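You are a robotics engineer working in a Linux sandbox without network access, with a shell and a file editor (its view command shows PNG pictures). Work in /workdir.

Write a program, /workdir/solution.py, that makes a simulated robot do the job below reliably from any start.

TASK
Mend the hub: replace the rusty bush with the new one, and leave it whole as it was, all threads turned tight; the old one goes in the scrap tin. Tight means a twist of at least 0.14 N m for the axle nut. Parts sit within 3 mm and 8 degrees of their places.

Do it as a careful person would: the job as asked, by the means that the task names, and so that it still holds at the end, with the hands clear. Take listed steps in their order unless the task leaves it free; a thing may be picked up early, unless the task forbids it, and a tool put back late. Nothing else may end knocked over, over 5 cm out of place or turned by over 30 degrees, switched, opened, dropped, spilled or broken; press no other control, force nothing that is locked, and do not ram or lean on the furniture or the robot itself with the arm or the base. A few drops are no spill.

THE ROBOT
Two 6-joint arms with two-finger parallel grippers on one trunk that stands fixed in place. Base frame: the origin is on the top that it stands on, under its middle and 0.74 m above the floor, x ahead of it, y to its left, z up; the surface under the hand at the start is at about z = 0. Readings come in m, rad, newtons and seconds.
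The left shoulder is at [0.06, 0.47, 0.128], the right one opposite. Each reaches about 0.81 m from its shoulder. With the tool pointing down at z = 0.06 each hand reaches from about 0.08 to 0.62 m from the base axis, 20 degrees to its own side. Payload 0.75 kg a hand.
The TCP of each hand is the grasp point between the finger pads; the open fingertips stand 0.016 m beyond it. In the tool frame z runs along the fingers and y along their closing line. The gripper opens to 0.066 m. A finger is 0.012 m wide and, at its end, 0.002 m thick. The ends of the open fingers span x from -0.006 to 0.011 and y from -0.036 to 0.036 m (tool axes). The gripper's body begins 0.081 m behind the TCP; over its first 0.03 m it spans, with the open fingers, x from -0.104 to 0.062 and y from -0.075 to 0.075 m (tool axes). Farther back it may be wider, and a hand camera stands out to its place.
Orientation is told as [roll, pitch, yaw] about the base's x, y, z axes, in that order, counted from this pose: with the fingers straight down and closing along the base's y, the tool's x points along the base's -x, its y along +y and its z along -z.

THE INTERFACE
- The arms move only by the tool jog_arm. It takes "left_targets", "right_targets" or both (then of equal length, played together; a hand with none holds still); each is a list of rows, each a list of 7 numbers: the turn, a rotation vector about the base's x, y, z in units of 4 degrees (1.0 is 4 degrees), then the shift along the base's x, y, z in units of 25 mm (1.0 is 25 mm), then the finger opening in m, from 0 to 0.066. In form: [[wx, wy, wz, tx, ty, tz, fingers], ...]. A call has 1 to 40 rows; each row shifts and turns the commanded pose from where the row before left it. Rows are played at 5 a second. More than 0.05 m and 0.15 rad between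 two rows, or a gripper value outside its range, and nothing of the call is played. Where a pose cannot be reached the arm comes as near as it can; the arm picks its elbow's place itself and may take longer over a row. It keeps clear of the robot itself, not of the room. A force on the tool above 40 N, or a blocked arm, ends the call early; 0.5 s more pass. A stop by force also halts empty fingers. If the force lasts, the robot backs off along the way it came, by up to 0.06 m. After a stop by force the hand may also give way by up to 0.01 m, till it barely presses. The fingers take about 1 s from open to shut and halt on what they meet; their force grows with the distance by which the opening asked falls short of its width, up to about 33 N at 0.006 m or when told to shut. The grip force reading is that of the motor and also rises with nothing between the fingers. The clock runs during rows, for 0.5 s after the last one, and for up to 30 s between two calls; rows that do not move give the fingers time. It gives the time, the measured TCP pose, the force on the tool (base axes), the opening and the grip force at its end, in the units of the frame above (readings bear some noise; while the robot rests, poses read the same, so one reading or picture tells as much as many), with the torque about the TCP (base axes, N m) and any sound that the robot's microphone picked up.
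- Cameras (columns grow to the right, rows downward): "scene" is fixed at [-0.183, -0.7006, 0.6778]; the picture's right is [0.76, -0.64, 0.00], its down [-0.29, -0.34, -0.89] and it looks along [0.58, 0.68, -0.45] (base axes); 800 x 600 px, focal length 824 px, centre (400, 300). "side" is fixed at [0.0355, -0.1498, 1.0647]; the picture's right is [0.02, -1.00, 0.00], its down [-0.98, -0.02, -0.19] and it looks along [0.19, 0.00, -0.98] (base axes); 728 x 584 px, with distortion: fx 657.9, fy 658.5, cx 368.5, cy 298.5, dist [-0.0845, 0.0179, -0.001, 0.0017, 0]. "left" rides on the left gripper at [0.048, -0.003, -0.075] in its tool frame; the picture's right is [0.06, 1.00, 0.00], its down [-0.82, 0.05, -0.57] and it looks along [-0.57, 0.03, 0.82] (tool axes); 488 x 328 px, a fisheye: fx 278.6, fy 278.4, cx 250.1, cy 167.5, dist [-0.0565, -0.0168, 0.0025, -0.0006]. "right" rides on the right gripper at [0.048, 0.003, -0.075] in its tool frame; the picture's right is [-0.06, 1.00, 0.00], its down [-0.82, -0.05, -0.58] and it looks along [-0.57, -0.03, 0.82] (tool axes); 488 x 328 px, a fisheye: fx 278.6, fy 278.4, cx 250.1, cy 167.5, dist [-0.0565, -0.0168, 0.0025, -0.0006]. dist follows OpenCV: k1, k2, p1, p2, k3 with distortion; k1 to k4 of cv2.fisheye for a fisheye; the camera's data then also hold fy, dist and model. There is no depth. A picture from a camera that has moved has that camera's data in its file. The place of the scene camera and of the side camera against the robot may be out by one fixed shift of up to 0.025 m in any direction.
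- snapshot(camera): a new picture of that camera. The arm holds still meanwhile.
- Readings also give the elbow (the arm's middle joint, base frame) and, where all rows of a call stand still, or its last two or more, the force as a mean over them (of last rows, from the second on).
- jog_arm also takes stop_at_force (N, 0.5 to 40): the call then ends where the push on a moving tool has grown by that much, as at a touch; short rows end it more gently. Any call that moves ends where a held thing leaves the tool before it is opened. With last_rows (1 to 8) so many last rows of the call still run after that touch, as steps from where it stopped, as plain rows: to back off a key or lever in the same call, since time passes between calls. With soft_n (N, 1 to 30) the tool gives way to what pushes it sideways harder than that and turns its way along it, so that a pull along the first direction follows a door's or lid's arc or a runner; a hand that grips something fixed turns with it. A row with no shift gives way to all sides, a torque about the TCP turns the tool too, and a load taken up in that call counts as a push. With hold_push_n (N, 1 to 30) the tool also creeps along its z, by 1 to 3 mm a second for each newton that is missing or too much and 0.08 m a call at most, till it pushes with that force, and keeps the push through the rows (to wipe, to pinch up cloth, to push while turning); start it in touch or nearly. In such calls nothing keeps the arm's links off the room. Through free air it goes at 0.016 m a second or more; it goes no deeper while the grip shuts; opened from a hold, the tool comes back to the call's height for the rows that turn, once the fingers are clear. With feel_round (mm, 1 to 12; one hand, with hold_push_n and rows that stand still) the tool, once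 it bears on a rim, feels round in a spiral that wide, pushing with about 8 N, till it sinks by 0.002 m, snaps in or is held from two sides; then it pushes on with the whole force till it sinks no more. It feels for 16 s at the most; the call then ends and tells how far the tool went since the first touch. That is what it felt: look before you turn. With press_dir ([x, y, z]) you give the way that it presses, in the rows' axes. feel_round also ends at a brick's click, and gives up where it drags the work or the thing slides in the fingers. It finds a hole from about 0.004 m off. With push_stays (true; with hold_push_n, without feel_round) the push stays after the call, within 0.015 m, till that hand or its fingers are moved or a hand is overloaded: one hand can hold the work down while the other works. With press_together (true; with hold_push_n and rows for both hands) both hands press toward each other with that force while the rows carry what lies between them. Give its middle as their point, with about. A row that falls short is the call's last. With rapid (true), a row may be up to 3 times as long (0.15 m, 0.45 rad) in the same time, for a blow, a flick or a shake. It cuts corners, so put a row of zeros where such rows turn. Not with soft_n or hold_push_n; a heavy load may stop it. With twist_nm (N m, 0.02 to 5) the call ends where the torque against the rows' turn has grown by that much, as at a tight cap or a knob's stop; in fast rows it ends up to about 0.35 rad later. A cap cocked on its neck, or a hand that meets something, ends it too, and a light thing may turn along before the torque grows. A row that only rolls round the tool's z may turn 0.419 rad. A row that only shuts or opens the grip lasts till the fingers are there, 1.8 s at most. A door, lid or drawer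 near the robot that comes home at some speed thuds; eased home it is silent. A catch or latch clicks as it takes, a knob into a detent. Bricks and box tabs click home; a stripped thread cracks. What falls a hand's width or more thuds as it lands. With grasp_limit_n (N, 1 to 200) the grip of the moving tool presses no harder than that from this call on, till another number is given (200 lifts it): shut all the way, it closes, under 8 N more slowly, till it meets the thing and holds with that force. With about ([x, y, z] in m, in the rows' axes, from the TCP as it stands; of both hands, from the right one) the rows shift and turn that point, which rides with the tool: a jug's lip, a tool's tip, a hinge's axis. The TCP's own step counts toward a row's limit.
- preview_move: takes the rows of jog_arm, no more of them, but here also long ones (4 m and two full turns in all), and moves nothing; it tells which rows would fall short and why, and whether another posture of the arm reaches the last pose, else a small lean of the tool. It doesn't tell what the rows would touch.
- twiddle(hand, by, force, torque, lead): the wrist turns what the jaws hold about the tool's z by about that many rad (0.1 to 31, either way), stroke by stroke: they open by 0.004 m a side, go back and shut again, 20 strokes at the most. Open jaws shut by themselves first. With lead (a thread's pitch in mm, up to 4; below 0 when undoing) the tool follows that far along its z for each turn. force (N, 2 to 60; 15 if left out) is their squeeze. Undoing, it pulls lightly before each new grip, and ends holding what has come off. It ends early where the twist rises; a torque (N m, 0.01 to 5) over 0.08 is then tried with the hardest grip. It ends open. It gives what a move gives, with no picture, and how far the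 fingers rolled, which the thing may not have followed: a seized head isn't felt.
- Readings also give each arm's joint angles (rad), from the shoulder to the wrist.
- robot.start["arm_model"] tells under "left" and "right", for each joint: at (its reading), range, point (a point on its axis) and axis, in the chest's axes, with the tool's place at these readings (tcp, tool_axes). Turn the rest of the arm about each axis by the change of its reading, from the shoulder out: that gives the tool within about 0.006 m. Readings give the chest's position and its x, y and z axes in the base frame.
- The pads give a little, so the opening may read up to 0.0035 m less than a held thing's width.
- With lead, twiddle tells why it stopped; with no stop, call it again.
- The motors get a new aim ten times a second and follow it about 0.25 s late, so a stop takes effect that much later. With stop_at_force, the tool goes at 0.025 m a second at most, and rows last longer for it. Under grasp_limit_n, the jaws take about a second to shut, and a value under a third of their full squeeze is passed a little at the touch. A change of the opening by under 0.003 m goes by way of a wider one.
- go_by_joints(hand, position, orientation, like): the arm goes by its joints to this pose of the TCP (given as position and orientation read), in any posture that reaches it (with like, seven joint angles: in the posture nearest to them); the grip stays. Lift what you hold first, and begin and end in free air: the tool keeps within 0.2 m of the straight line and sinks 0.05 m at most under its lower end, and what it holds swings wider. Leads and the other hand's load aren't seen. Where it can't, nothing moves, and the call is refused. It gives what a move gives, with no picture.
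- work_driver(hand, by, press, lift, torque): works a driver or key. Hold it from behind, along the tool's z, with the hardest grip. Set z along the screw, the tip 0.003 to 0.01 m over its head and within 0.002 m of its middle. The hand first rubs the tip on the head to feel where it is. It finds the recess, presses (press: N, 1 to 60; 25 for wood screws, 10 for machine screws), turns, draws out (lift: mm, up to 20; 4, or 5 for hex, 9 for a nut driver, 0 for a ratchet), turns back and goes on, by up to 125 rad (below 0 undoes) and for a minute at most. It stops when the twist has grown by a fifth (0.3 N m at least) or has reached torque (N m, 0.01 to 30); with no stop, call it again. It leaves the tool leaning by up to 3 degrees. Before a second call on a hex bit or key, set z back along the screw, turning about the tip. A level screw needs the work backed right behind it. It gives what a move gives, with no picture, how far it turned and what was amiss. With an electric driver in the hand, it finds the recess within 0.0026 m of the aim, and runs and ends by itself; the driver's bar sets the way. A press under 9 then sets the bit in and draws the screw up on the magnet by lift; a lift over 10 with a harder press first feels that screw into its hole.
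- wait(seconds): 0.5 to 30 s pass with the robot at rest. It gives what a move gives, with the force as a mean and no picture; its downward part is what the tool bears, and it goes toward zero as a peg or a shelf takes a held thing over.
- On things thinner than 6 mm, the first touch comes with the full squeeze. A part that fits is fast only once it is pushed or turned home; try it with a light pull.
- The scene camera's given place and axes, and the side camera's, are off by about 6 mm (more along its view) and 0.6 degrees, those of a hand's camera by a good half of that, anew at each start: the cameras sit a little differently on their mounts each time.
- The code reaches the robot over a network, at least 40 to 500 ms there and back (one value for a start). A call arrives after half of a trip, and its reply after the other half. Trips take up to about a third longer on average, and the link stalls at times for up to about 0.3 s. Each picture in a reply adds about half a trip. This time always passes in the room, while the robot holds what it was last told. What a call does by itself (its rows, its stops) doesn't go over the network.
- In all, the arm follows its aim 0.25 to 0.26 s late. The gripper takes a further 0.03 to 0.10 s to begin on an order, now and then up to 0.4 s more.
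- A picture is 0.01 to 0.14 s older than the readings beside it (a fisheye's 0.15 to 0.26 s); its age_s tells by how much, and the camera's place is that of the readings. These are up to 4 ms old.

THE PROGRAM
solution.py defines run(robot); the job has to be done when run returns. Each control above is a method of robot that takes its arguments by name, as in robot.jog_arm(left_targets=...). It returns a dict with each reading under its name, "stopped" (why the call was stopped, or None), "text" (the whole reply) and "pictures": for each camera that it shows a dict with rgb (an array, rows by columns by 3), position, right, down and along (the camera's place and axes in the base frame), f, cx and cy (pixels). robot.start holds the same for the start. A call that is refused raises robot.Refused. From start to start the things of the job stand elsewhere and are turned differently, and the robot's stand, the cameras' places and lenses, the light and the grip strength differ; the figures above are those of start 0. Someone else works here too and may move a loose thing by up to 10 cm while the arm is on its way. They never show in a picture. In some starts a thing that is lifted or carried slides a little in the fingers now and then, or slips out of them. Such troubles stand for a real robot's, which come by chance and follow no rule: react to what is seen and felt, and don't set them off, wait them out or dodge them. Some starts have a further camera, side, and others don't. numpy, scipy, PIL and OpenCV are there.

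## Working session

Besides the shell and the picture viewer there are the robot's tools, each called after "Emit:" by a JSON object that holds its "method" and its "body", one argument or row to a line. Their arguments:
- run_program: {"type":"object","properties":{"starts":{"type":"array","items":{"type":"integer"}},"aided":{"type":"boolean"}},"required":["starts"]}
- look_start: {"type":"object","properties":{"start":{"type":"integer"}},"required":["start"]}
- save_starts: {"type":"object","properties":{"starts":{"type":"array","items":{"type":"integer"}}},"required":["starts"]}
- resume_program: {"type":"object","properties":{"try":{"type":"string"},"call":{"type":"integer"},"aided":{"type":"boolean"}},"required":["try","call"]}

Start 0 reads:
time: 0.0
left_position: [0.2982, 0.1904, 0.3096]
left_orientation: [0.012, 0.009, -0.002]
left_contact_force: [0.1, 0.2, 0.2]
left_torque: [-0.03, -0.03, -0.03]
left_finger_gap: 0.0658
left_grip_force: 0.1
left_joint angles: [0.866, 0.08, 0.0, 1.196, 0.0, 1.881, 0.862]
left_elbow: [0.1149, 0.4067, 0.4234]
right_position: [0.3008, -0.4698, 0.3252]
right_orientation: [-0.002, 0.011, 0.004]
right_contact_force: [0.6, 0.6, -0.3]
right_torque: [0.0, 0.01, -0.02]
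right_finger_gap: 0.066
right_grip_force: 0.0
right_joint angles: [0.002, -0.333, 0.0, 1.587, -0.002, 1.901, -0.003]
right_elbow: [0.0167, -0.4714, 0.4328]
chest position: [-0.0001, -0.0, 0.1279]
chest axes: [[1.0, 0.0, 0.0], [0.0, 1.0, 0.0], [0.0, 0.0, 1.0]]
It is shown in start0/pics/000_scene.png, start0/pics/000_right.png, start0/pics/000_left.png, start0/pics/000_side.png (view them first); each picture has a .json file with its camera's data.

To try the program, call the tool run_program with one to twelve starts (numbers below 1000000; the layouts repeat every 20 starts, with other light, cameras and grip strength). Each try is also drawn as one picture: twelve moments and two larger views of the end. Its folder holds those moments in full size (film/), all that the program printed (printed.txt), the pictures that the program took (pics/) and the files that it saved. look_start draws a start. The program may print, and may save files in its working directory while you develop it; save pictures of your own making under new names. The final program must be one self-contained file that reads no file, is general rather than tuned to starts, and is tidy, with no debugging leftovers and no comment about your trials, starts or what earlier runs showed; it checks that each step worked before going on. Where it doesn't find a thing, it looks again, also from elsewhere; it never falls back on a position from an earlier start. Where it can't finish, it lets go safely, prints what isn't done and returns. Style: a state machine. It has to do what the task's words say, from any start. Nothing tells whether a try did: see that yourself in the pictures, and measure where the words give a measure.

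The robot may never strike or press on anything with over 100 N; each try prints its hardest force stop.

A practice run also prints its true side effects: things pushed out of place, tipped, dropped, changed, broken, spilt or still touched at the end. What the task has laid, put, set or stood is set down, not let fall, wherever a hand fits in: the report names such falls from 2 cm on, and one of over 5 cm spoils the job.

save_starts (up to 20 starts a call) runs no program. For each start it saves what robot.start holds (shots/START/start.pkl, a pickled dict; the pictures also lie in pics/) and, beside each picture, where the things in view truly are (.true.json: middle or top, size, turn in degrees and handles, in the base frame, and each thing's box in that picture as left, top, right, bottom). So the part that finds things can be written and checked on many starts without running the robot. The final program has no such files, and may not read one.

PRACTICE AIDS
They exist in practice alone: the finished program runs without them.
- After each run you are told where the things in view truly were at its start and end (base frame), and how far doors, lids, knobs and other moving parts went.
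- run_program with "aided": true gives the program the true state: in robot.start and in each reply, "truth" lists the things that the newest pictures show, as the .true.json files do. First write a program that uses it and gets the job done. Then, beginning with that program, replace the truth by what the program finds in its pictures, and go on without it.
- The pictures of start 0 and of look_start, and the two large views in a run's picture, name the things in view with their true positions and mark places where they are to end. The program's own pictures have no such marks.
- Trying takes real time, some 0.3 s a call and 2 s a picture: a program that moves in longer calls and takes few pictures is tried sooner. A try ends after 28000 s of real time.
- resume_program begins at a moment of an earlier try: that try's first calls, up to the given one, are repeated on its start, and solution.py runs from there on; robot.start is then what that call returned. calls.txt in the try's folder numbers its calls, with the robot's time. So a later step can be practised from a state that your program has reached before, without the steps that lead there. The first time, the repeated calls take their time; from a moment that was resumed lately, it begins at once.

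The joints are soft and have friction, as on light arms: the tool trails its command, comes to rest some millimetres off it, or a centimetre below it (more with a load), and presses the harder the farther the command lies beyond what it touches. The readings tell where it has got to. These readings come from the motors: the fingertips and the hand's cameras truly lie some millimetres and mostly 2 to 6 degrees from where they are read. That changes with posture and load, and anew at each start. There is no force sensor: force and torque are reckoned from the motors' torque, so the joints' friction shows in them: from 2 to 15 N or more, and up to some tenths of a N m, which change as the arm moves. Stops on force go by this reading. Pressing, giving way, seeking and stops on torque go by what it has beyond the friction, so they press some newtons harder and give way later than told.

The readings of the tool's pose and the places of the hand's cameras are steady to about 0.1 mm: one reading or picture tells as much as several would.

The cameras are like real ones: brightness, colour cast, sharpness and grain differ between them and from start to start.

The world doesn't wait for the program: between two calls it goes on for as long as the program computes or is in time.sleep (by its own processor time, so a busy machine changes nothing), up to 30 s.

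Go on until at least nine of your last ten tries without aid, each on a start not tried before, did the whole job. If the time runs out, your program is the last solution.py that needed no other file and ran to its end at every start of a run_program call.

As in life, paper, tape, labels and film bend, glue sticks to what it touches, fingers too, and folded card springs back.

```bash
cd /workdir; ls -laR . | head -50; cat start0/pics/*.json; nproc; free -g; python3 -c "import cv2, numpy, scipy; print(cv2.__version__, numpy.__version__, scipy.__version__)"
```

```text
.:
total 16
drwxr-xr-x  4 agent agent 4096 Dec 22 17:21 .
drwxr-xr-x 22 root  root  4096 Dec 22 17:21 ..
drwxr-xr-x  2 agent agent 4096 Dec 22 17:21 pics
drwxr-xr-x  3 agent agent 4096 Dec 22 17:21 start0

./pics:
total 8
drwxr-xr-x 2 agent agent 4096 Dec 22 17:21 .
drwxr-xr-x 4 agent agent 4096 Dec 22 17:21 ..

./start0:
total 12
drwxr-xr-x 3 agent agent 4096 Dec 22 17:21 .
drwxr-xr-x 4 agent agent 4096 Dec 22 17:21 ..
drwxr-xr-x 2 agent agent 4096 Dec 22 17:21 pics

./start0/pics:
total 1680
drwxr-xr-x 2 agent agent   4096 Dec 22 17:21 .
drwxr-xr-x 3 agent agent   4096 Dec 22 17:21 ..
-rw-r--r-- 1 agent agent    276 Jan  1  1970 000_left.json
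-rw-r--r-- 1 agent agent 231519 Jan  1  1970 000_left.png
-rw-r--r-- 1 agent agent    277 Jan  1  1970 000_right.json
-rw-r--r-- 1 agent agent 229665 Jan  1  1970 000_right.png
-rw-r--r-- 1 agent agent    199 Jan  1  1970 000_scene.json
-rw-r--r-- 1 agent agent 664275 Jan  1  1970 000_scene.png
-rw-r--r-- 1 agent agent    275 Jan  1  1970 000_side.json
-rw-r--r-- 1 agent agent 558083 Jan  1  1970 000_side.png
{"position": [0.2507, 0.1867, 0.3838], "right": [-0.0575, 0.9982, 0.0139], "down": [0.8222, 0.0394, 0.5679], "along": [0.5664, 0.0441, -0.8229], "f": 278.6, "cx": 250.1, "cy": 167.5, "fy": 278.4, "dist": [-0.0565, -0.0168, 0.0025, -0.0006], "model": "fisheye", "age_s": 0.193}{"position": [0.2543, -0.4671, 0.401], "right": [0.0553, 0.9985, -0.002], "down": [0.8227, -0.0444, 0.5669], "along": [0.5659, -0.0331, -0.8238], "f": 278.6, "cx": 250.1, "cy": 167.5, "fy": 278.4, "dist": [-0.0565, -0.0168, 0.0025, -0.0006], "model": "fisheye", "age_s": 0.209}{"position": [-0.183, -0.7006, 0.6778], "right": [0.7645, -0.6447, 0.0], "down": [-0.2888, -0.3424, -0.8941], "along": [0.5764, 0.6835, -0.4479], "f": 824.2, "cx": 400.0, "cy": 300.0, "age_s": 0.042}{"position": [0.0355, -0.1498, 1.0647], "right": [0.0167, -0.9999, 0.0], "down": [-0.9812, -0.0164, -0.192], "along": [0.192, 0.0032, -0.9814], "f": 657.9, "cx": 368.5, "cy": 298.5, "fy": 658.5, "dist": [-0.0845, 0.0179, -0.001, 0.0017, 0], "model": "radial", "age_s": 0.023}2
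               total        used        free      shared  buff/cache   available
Mem:               3           0           3           0           0           3
Swap:              0           0           0
4.12.0 2.3.5 1.16.1
```

View /workdir/start0/pics/000_scene.png

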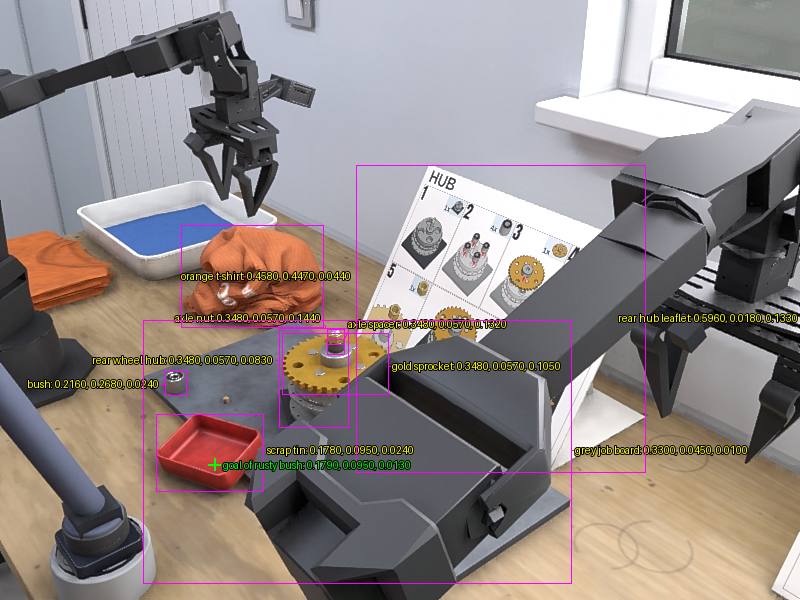

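View /workdir/start0/pics/000_right.png

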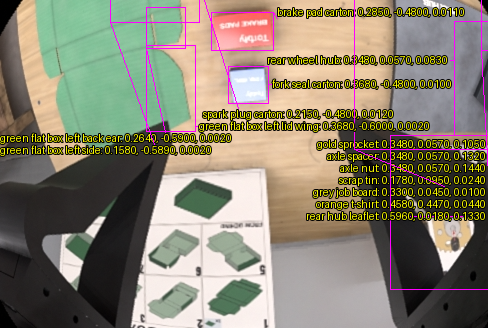

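View /workdir/start0/pics/000_left.png

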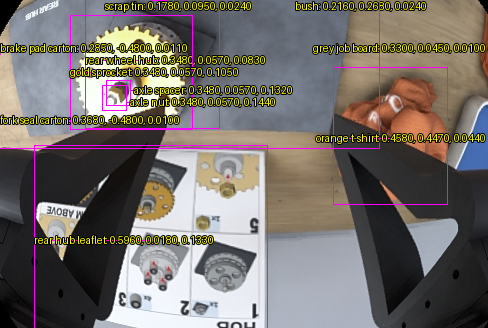

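View /workdir/start0/pics/000_side.png

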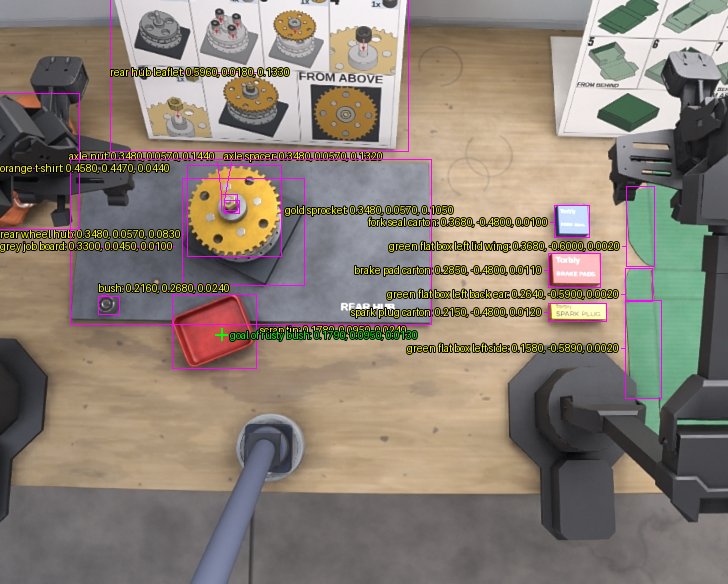

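Emit:
{"method": "save_starts", "body": {
  "starts": [0,1,2,3,4,5,6,7,8,9,10,11,12,13,14,15,16,17,18,19]
}}

```text
shots/0: start.pkl, pics/000_scene.true.json, pics/000_right.true.json, pics/000_left.true.json, pics/000_side.true.json
shots/1: start.pkl, pics/000_scene.true.json, pics/000_right.true.json, pics/000_left.true.json, pics/000_side.true.json
shots/2: start.pkl, pics/000_scene.true.json, pics/000_right.true.json, pics/000_left.true.json, pics/000_side.true.json
shots/3: start.pkl, pics/000_scene.true.json, pics/000_right.true.json, pics/000_left.true.json, pics/000_side.true.json
shots/4: start.pkl, pics/000_scene.true.json, pics/000_right.true.json, pics/000_left.true.json, pics/000_side.true.json
shots/5: start.pkl, pics/000_scene.true.json, pics/000_right.true.json, pics/000_left.true.json, pics/000_side.true.json
shots/6: start.pkl, pics/000_scene.true.json, pics/000_right.true.json, pics/000_left.true.json, pics/000_side.true.json
shots/7: start.pkl, pics/000_scene.true.json, pics/000_right.true.json, pics/000_left.true.json, pics/000_side.true.json
shots/8: start.pkl, pics/000_scene.true.json, pics/000_right.true.json, pics/000_left.true.json, pics/000_side.true.json
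shots/9: start.pkl, pics/000_scene.true.json, pics/000_right.true.json, pics/000_left.true.json, pics/000_side.true.json
shots/10: start.pkl, pics/000_scene.true.json, pics/000_right.true.json, pics/000_left.true.json, pics/000_side.true.json
shots/11: start.pkl, pics/000_scene.true.json, pics/000_right.true.json, pics/000_left.true.json, pics/000_side.true.json
shots/12: start.pkl, pics/000_scene.true.json, pics/000_right.true.json, pics/000_left.true.json, pics/000_side.true.json
shots/13: start.pkl, pics/000_scene.true.json, pics/000_right.true.json, pics/000_left.true.json, pics/000_side.true.json
shots/14: start.pkl, pics/000_scene.true.json, pics/000_right.true.json, pics/000_left.true.json, pics/000_side.true.json
shots/15: start.pkl, pics/000_scene.true.json, pics/000_right.true.json, pics/000_left.true.json, pics/000_side.true.json
shots/16: start.pkl, pics/000_scene.true.json, pics/000_right.true.json, pics/000_left.true.json, pics/000_side.true.json
shots/17: start.pkl, pics/000_scene.true.json, pics/000_right.true.json, pics/000_left.true.json, pics/000_side.true.json
shots/18: start.pkl, pics/000_scene.true.json, pics/000_right.true.json, pics/000_left.true.json, pics/000_side.true.json
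shots/19: start.pkl, pics/000_scene.true.json, pics/000_right.true.json, pics/000_left.true.json, pics/000_side.true.json
```

```bash
cd /workdir; ls shots/0 shots/0/pics; cat shots/0/pics/000_side.true.json; echo; python3 -c "
import pickle
s=pickle.load(open('shots/0/start.pkl','rb'))
for k,v in s.items():
    if k=='pictures':
        for c,p in v.items(): print(c,{a:(b if a!='rgb' else b.shape) for a,b in p.items()})
    else: print(k,':',v)
"
```

```text
shots/0:
pics
start.pkl

shots/0/pics:
000_left.json
000_left.png
000_left.true.json
000_right.json
000_right.png
000_right.true.json
000_scene.json
000_scene.png
000_scene.true.json
000_side.json
000_side.png
000_side.true.json
{"time_s": 0.0, "things": [{"name": "rear wheel hub", "centre": [0.348, 0.057, 0.083], "size": [0.15, 0.14, 0.142], "yaw": -115.0, "tilt": 0, "foot_top_z": [0.012, 0.154], "box": [182, 178, 304, 285]}, {"name": "bush", "centre": [0.216, 0.268, 0.024], "size": [0.026, 0.026, 0.024], "yaw": 24.0, "tilt": 0, "foot_top_z": [0.012, 0.036], "box": [98, 296, 119, 314]}, {"name": "gold sprocket", "centre": [0.348, 0.057, 0.105], "size": [0.138, 0.138, 0.041], "yaw": -115.0, "tilt": 0, "foot_top_z": [0.084, 0.125], "box": [187, 165, 281, 256]}, {"name": "axle spacer", "centre": [0.348, 0.057, 0.132], "size": [0.022, 0.022, 0.014], "yaw": -115.0, "tilt": 0, "foot_top_z": [0.125, 0.139], "box": [224, 200, 239, 213]}, {"name": "axle nut", "centre": [0.348, 0.057, 0.144], "size": [0.022, 0.019, 0.011], "yaw": -115.0, "tilt": 0, "foot_top_z": [0.139, 0.15], "box": [221, 194, 237, 210]}, {"name": "tin", "top": [0.179, 0.095, 0.013], "size": [0.104, 0.079], "yaw": 112.0}, {"name": "brake pad carton", "centre": [0.285, -0.48, 0.011], "size": [0.078, 0.05, 0.022], "yaw": -90.0, "tilt": 0, "foot_top_z": [0.0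, 0.022], "box": [548, 253, 600, 287]}, {"name": "fork seal carton", "centre": [0.368, -0.48, 0.01], "size": [0.05, 0.05, 0.02], "yaw": -90.0, "tilt": 0, "foot_top_z": [0.0, 0.02], "box": [554, 205, 589, 237]}, {"name": "spark plug carton", "centre": [0.215, -0.48, 0.012], "size": [0.088, 0.025, 0.023], "yaw": -90.0, "tilt": 0, "foot_top_z": [0.0, 0.023], "box": [548, 303, 606, 321]}, {"name": "scrap tin", "centre": [0.178, 0.095, 0.024], "size": [0.11, 0.085, 0.03], "yaw": 112.0, "tilt": 9, "foot_top_z": [0.0, 0.048], "box": [172, 294, 256, 368]}, {"name": "grey job board", "centre": [0.33, 0.045, 0.01], "size": [0.58, 0.27, 0.02], "yaw": -90.0, "tilt": 0, "foot_top_z": [0.0, 0.02], "box": [70, 159, 431, 324]}, {"name": "green flat box left back ear", "centre": [0.264, -0.59, 0.002], "handles": [[0.284, -0.599, 0.002]], "moves": "turns", "axis": [0.0, -1.0, 0.0], "pivot": [0.237, -0.589, 0.002], "now": 0.0, "shut_open": [90.0, 0.0], "box": [625, 268, 652, 301]}, {"name": "green flat box left lid wing", "centre": [0.368, -0.6, 0.002], "handles": [[0.379, -0.586, 0.002]], "moves": "turns", "axis": [1.0, 0.0, 0.0], "pivot": [0.365, -0.618, 0.002], "now": 0.0, "shut_open": [90.0, 0.0], "box": [626, 186, 654, 266]}, {"name": "green flat box left side", "centre": [0.158, -0.589, 0.002], "moves": "turns", "axis": [1.0, 0.0, 0.0], "pivot": [0.158, -0.614, 0.002], "now": 0.0, "shut_open": [90.0, 0.0], "box": [625, 300, 661, 398]}, {"name": "orange t-shirt", "centre": [0.458, 0.447, 0.044], "corners": [[0.374, 0.548, 0.002], [0.395, 0.372, 0.061], [0.548, 0.376, 0.003], [0.523, 0.595, 0.007]], "top_z": 0.144, "own_corners": [[0.552, 0.455, 0.003], [0.448, 0.429, 0.002], [0.539, 0.576, 0.012], [0.527, 0.388, 0.001]], "lies_open": 0.12, "neck": [0.348, 0.479, 0.005], "box": [-10, 93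, 79, 229]}, {"name": "rear hub leaflet", "centre": [0.596, 0.018, 0.133], "size": [0.42, 0.193, 0.265], "yaw": -92.0, "tilt": 0, "foot_top_z": [0.0, 0.265], "box": [110, -9, 408, 151]}]}
stopped : None
text : time: 0.0
left_position: [0.2982, 0.1904, 0.3096]
left_orientation: [0.012, 0.009, -0.002]
left_contact_force: [0.1, 0.2, 0.2]
left_torque: [-0.03, -0.03, -0.03]
left_finger_gap: 0.0658
left_grip_force: 0.1
left_joint angles: [0.866, 0.08, 0.0, 1.196, 0.0, 1.881, 0.862]
left_elbow: [0.1149, 0.4067, 0.4234]
right_position: [0.3008, -0.4698, 0.3252]
right_orientation: [-0.002, 0.011, 0.004]
right_contact_force: [0.6, 0.6, -0.3]
right_torque: [0.0, 0.01, -0.02]
right_finger_gap: 0.066
right_grip_force: 0.0
right_joint angles: [0.002, -0.333, 0.0, 1.587, -0.002, 1.901, -0.003]
right_elbow: [0.0167, -0.4714, 0.4328]
chest position: [-0.0001, -0.0, 0.1279]
chest axes: [[1.0, 0.0, 0.0], [0.0, 1.0, 0.0], [0.0, 0.0, 1.0]]
time : 0.0
left_position : [0.2982, 0.1904, 0.3096]
left_orientation : [0.012, 0.009, -0.002]
left_contact_force : [0.1, 0.2, 0.2]
left_torque : [-0.03, -0.03, -0.03]
left_finger_gap : 0.0658
left_grip_force : 0.1
left_joint angles : [0.866, 0.08, 0.0, 1.196, 0.0, 1.881, 0.862]
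left_elbow : [0.1149, 0.4067, 0.4234]
right_position : [0.3008, -0.4698, 0.3252]
right_orientation : [-0.002, 0.011, 0.004]
right_contact_force : [0.6, 0.6, -0.3]
right_torque : [0.0, 0.01, -0.02]
right_finger_gap : 0.066
right_grip_force : 0.0
right_joint angles : [0.002, -0.333, 0.0, 1.587, -0.002, 1.901, -0.003]
right_elbow : [0.0167, -0.4714, 0.4328]
chest position : [-0.0001, -0.0, 0.1279]
chest axes : [[1.0, 0.0, 0.0], [0.0, 1.0, 0.0], [0.0, 0.0, 1.0]]
scene {'position': array([-0.183 , -0.7006,  0.6778]), 'right': array([ 0.7645, -0.6447,  0.    ]), 'down': array([-0.2888, -0.3424, -0.8941]), 'along': array([ 0.5764,  0.6835, -0.4479]), 'f': 824.2, 'cx': 400.0, 'cy': 300.0, 'age_s': 0.042, 'rgb': (600, 800, 3)}
right {'position': array([ 0.2543, -0.4671,  0.401 ]), 'right': array([ 0.0553,  0.9985, -0.002 ]), 'down': array([ 0.8227, -0.0444,  0.5669]), 'along': array([ 0.5659, -0.0331, -0.8238]), 'f': 278.6, 'cx': 250.1, 'cy': 167.5, 'fy': 278.4, 'dist': array([-0.0565, -0.0168,  0.0025, -0.0006]), 'model': 'fisheye', 'age_s': 0.209, 'rgb': (328, 488, 3)}
left {'position': array([0.2507, 0.1867, 0.3838]), 'right': array([-0.0575,  0.9982,  0.0139]), 'down': array([0.8222, 0.0394, 0.5679]), 'along': array([ 0.5664,  0.0441, -0.8229]), 'f': 278.6, 'cx': 250.1, 'cy': 167.5, 'fy': 278.4, 'dist': array([-0.0565, -0.0168,  0.0025, -0.0006]), 'model': 'fisheye', 'age_s': 0.193, 'rgb': (328, 488, 3)}
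side {'position': array([ 0.0355, -0.1498,  1.0647]), 'right': array([ 0.0167, -0.9999,  0.    ]), 'down': array([-0.9812, -0.0164, -0.192 ]), 'along': array([ 0.192 ,  0.0032, -0.9814]), 'f': 657.9, 'cx': 368.5, 'cy': 298.5, 'fy': 658.5, 'dist': array([-0.0845,  0.0179, -0.001 ,  0.0017,  0.    ]), 'model': 'radial', 'age_s': 0.023, 'rgb': (584, 728, 3)}
arm_model : {'left': {'at': [0.86533, 0.08081, 0.0, 1.1959, -0.00035, 1.88146, 0.86237], 'range': [[-3.05433, 3.05433], [-1.81514, 1.22173], [0.0, 0.0], [0.03491, 3.10669], [-3.05433, 3.05433], [-1.8326, 2.19911], [-3.05433, 3.05433]], 'point': [[0.06, 0.47, -0.048], [0.06, 0.47, 0.0], [0.06, 0.47, 0.0], [0.1142, 0.4064, 0.2943], [0.2383, 0.2607, 0.3523], [0.3003, 0.1878, 0.3813], [0.2993, 0.1892, 0.2765]], 'axis': [[0.0, 0.0, -1.0], [0.7613, 0.6484, 0.0], [0.0, 0.0, 0.0], [0.7613, 0.6484, 0.0], [-0.6206, 0.7286, -0.29], [0.7612, 0.6485, 0.0004], [0.0104, -0.0127, 0.9999]], 'slides': [False, False, False, False, False, False, False], 'tcp': [0.2983, 0.1904, 0.1815], 'tool_axes': [[-1.0, 0.002, 0.0096], [0.0021, 0.9999, 0.0127], [-0.0096, 0.0127, -0.9999]]}, 'right': {'at': [0.00209, -0.33388, 0.0, 1.58598, -0.00192, 1.90049, -0.00367], 'range': [[-3.05433, 3.05433], [-1.81514, 1.22173], [0.0, 0.0], [0.03491, 3.10669], [-3.05433, 3.05433], [-1.8326, 2.19911], [-3.05433, 3.05433]], 'point': [[0.06, -0.47, -0.048], [0.06, -0.47, 0.0], [0.06, -0.47, 0.0], [0.0179, -0.4701, 0.303], [0.2079, -0.4697, 0.3656], [0.3028, -0.4695, 0.397], [0.3017, -0.4697, 0.2922]], 'axis': [[0.0, 0.0, 1.0], [-0.0021, 1.0, 0.0], [0.0, 0.0, 0.0], [-0.0021, 1.0, 0.0], [0.9497, 0.002, 0.3133], [-0.0015, 1.0, -0.0018], [-0.0111, -0.0018, -0.9999]], 'slides': [False, False, False, False, False, False, False], 'tcp': [0.3007, -0.4699, 0.1972], 'tool_axes':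 [[-0.9999, -0.0043, 0.0103], [-0.0044, 1.0, -0.0018], [-0.0103, -0.0018, -0.9999]]}}
```

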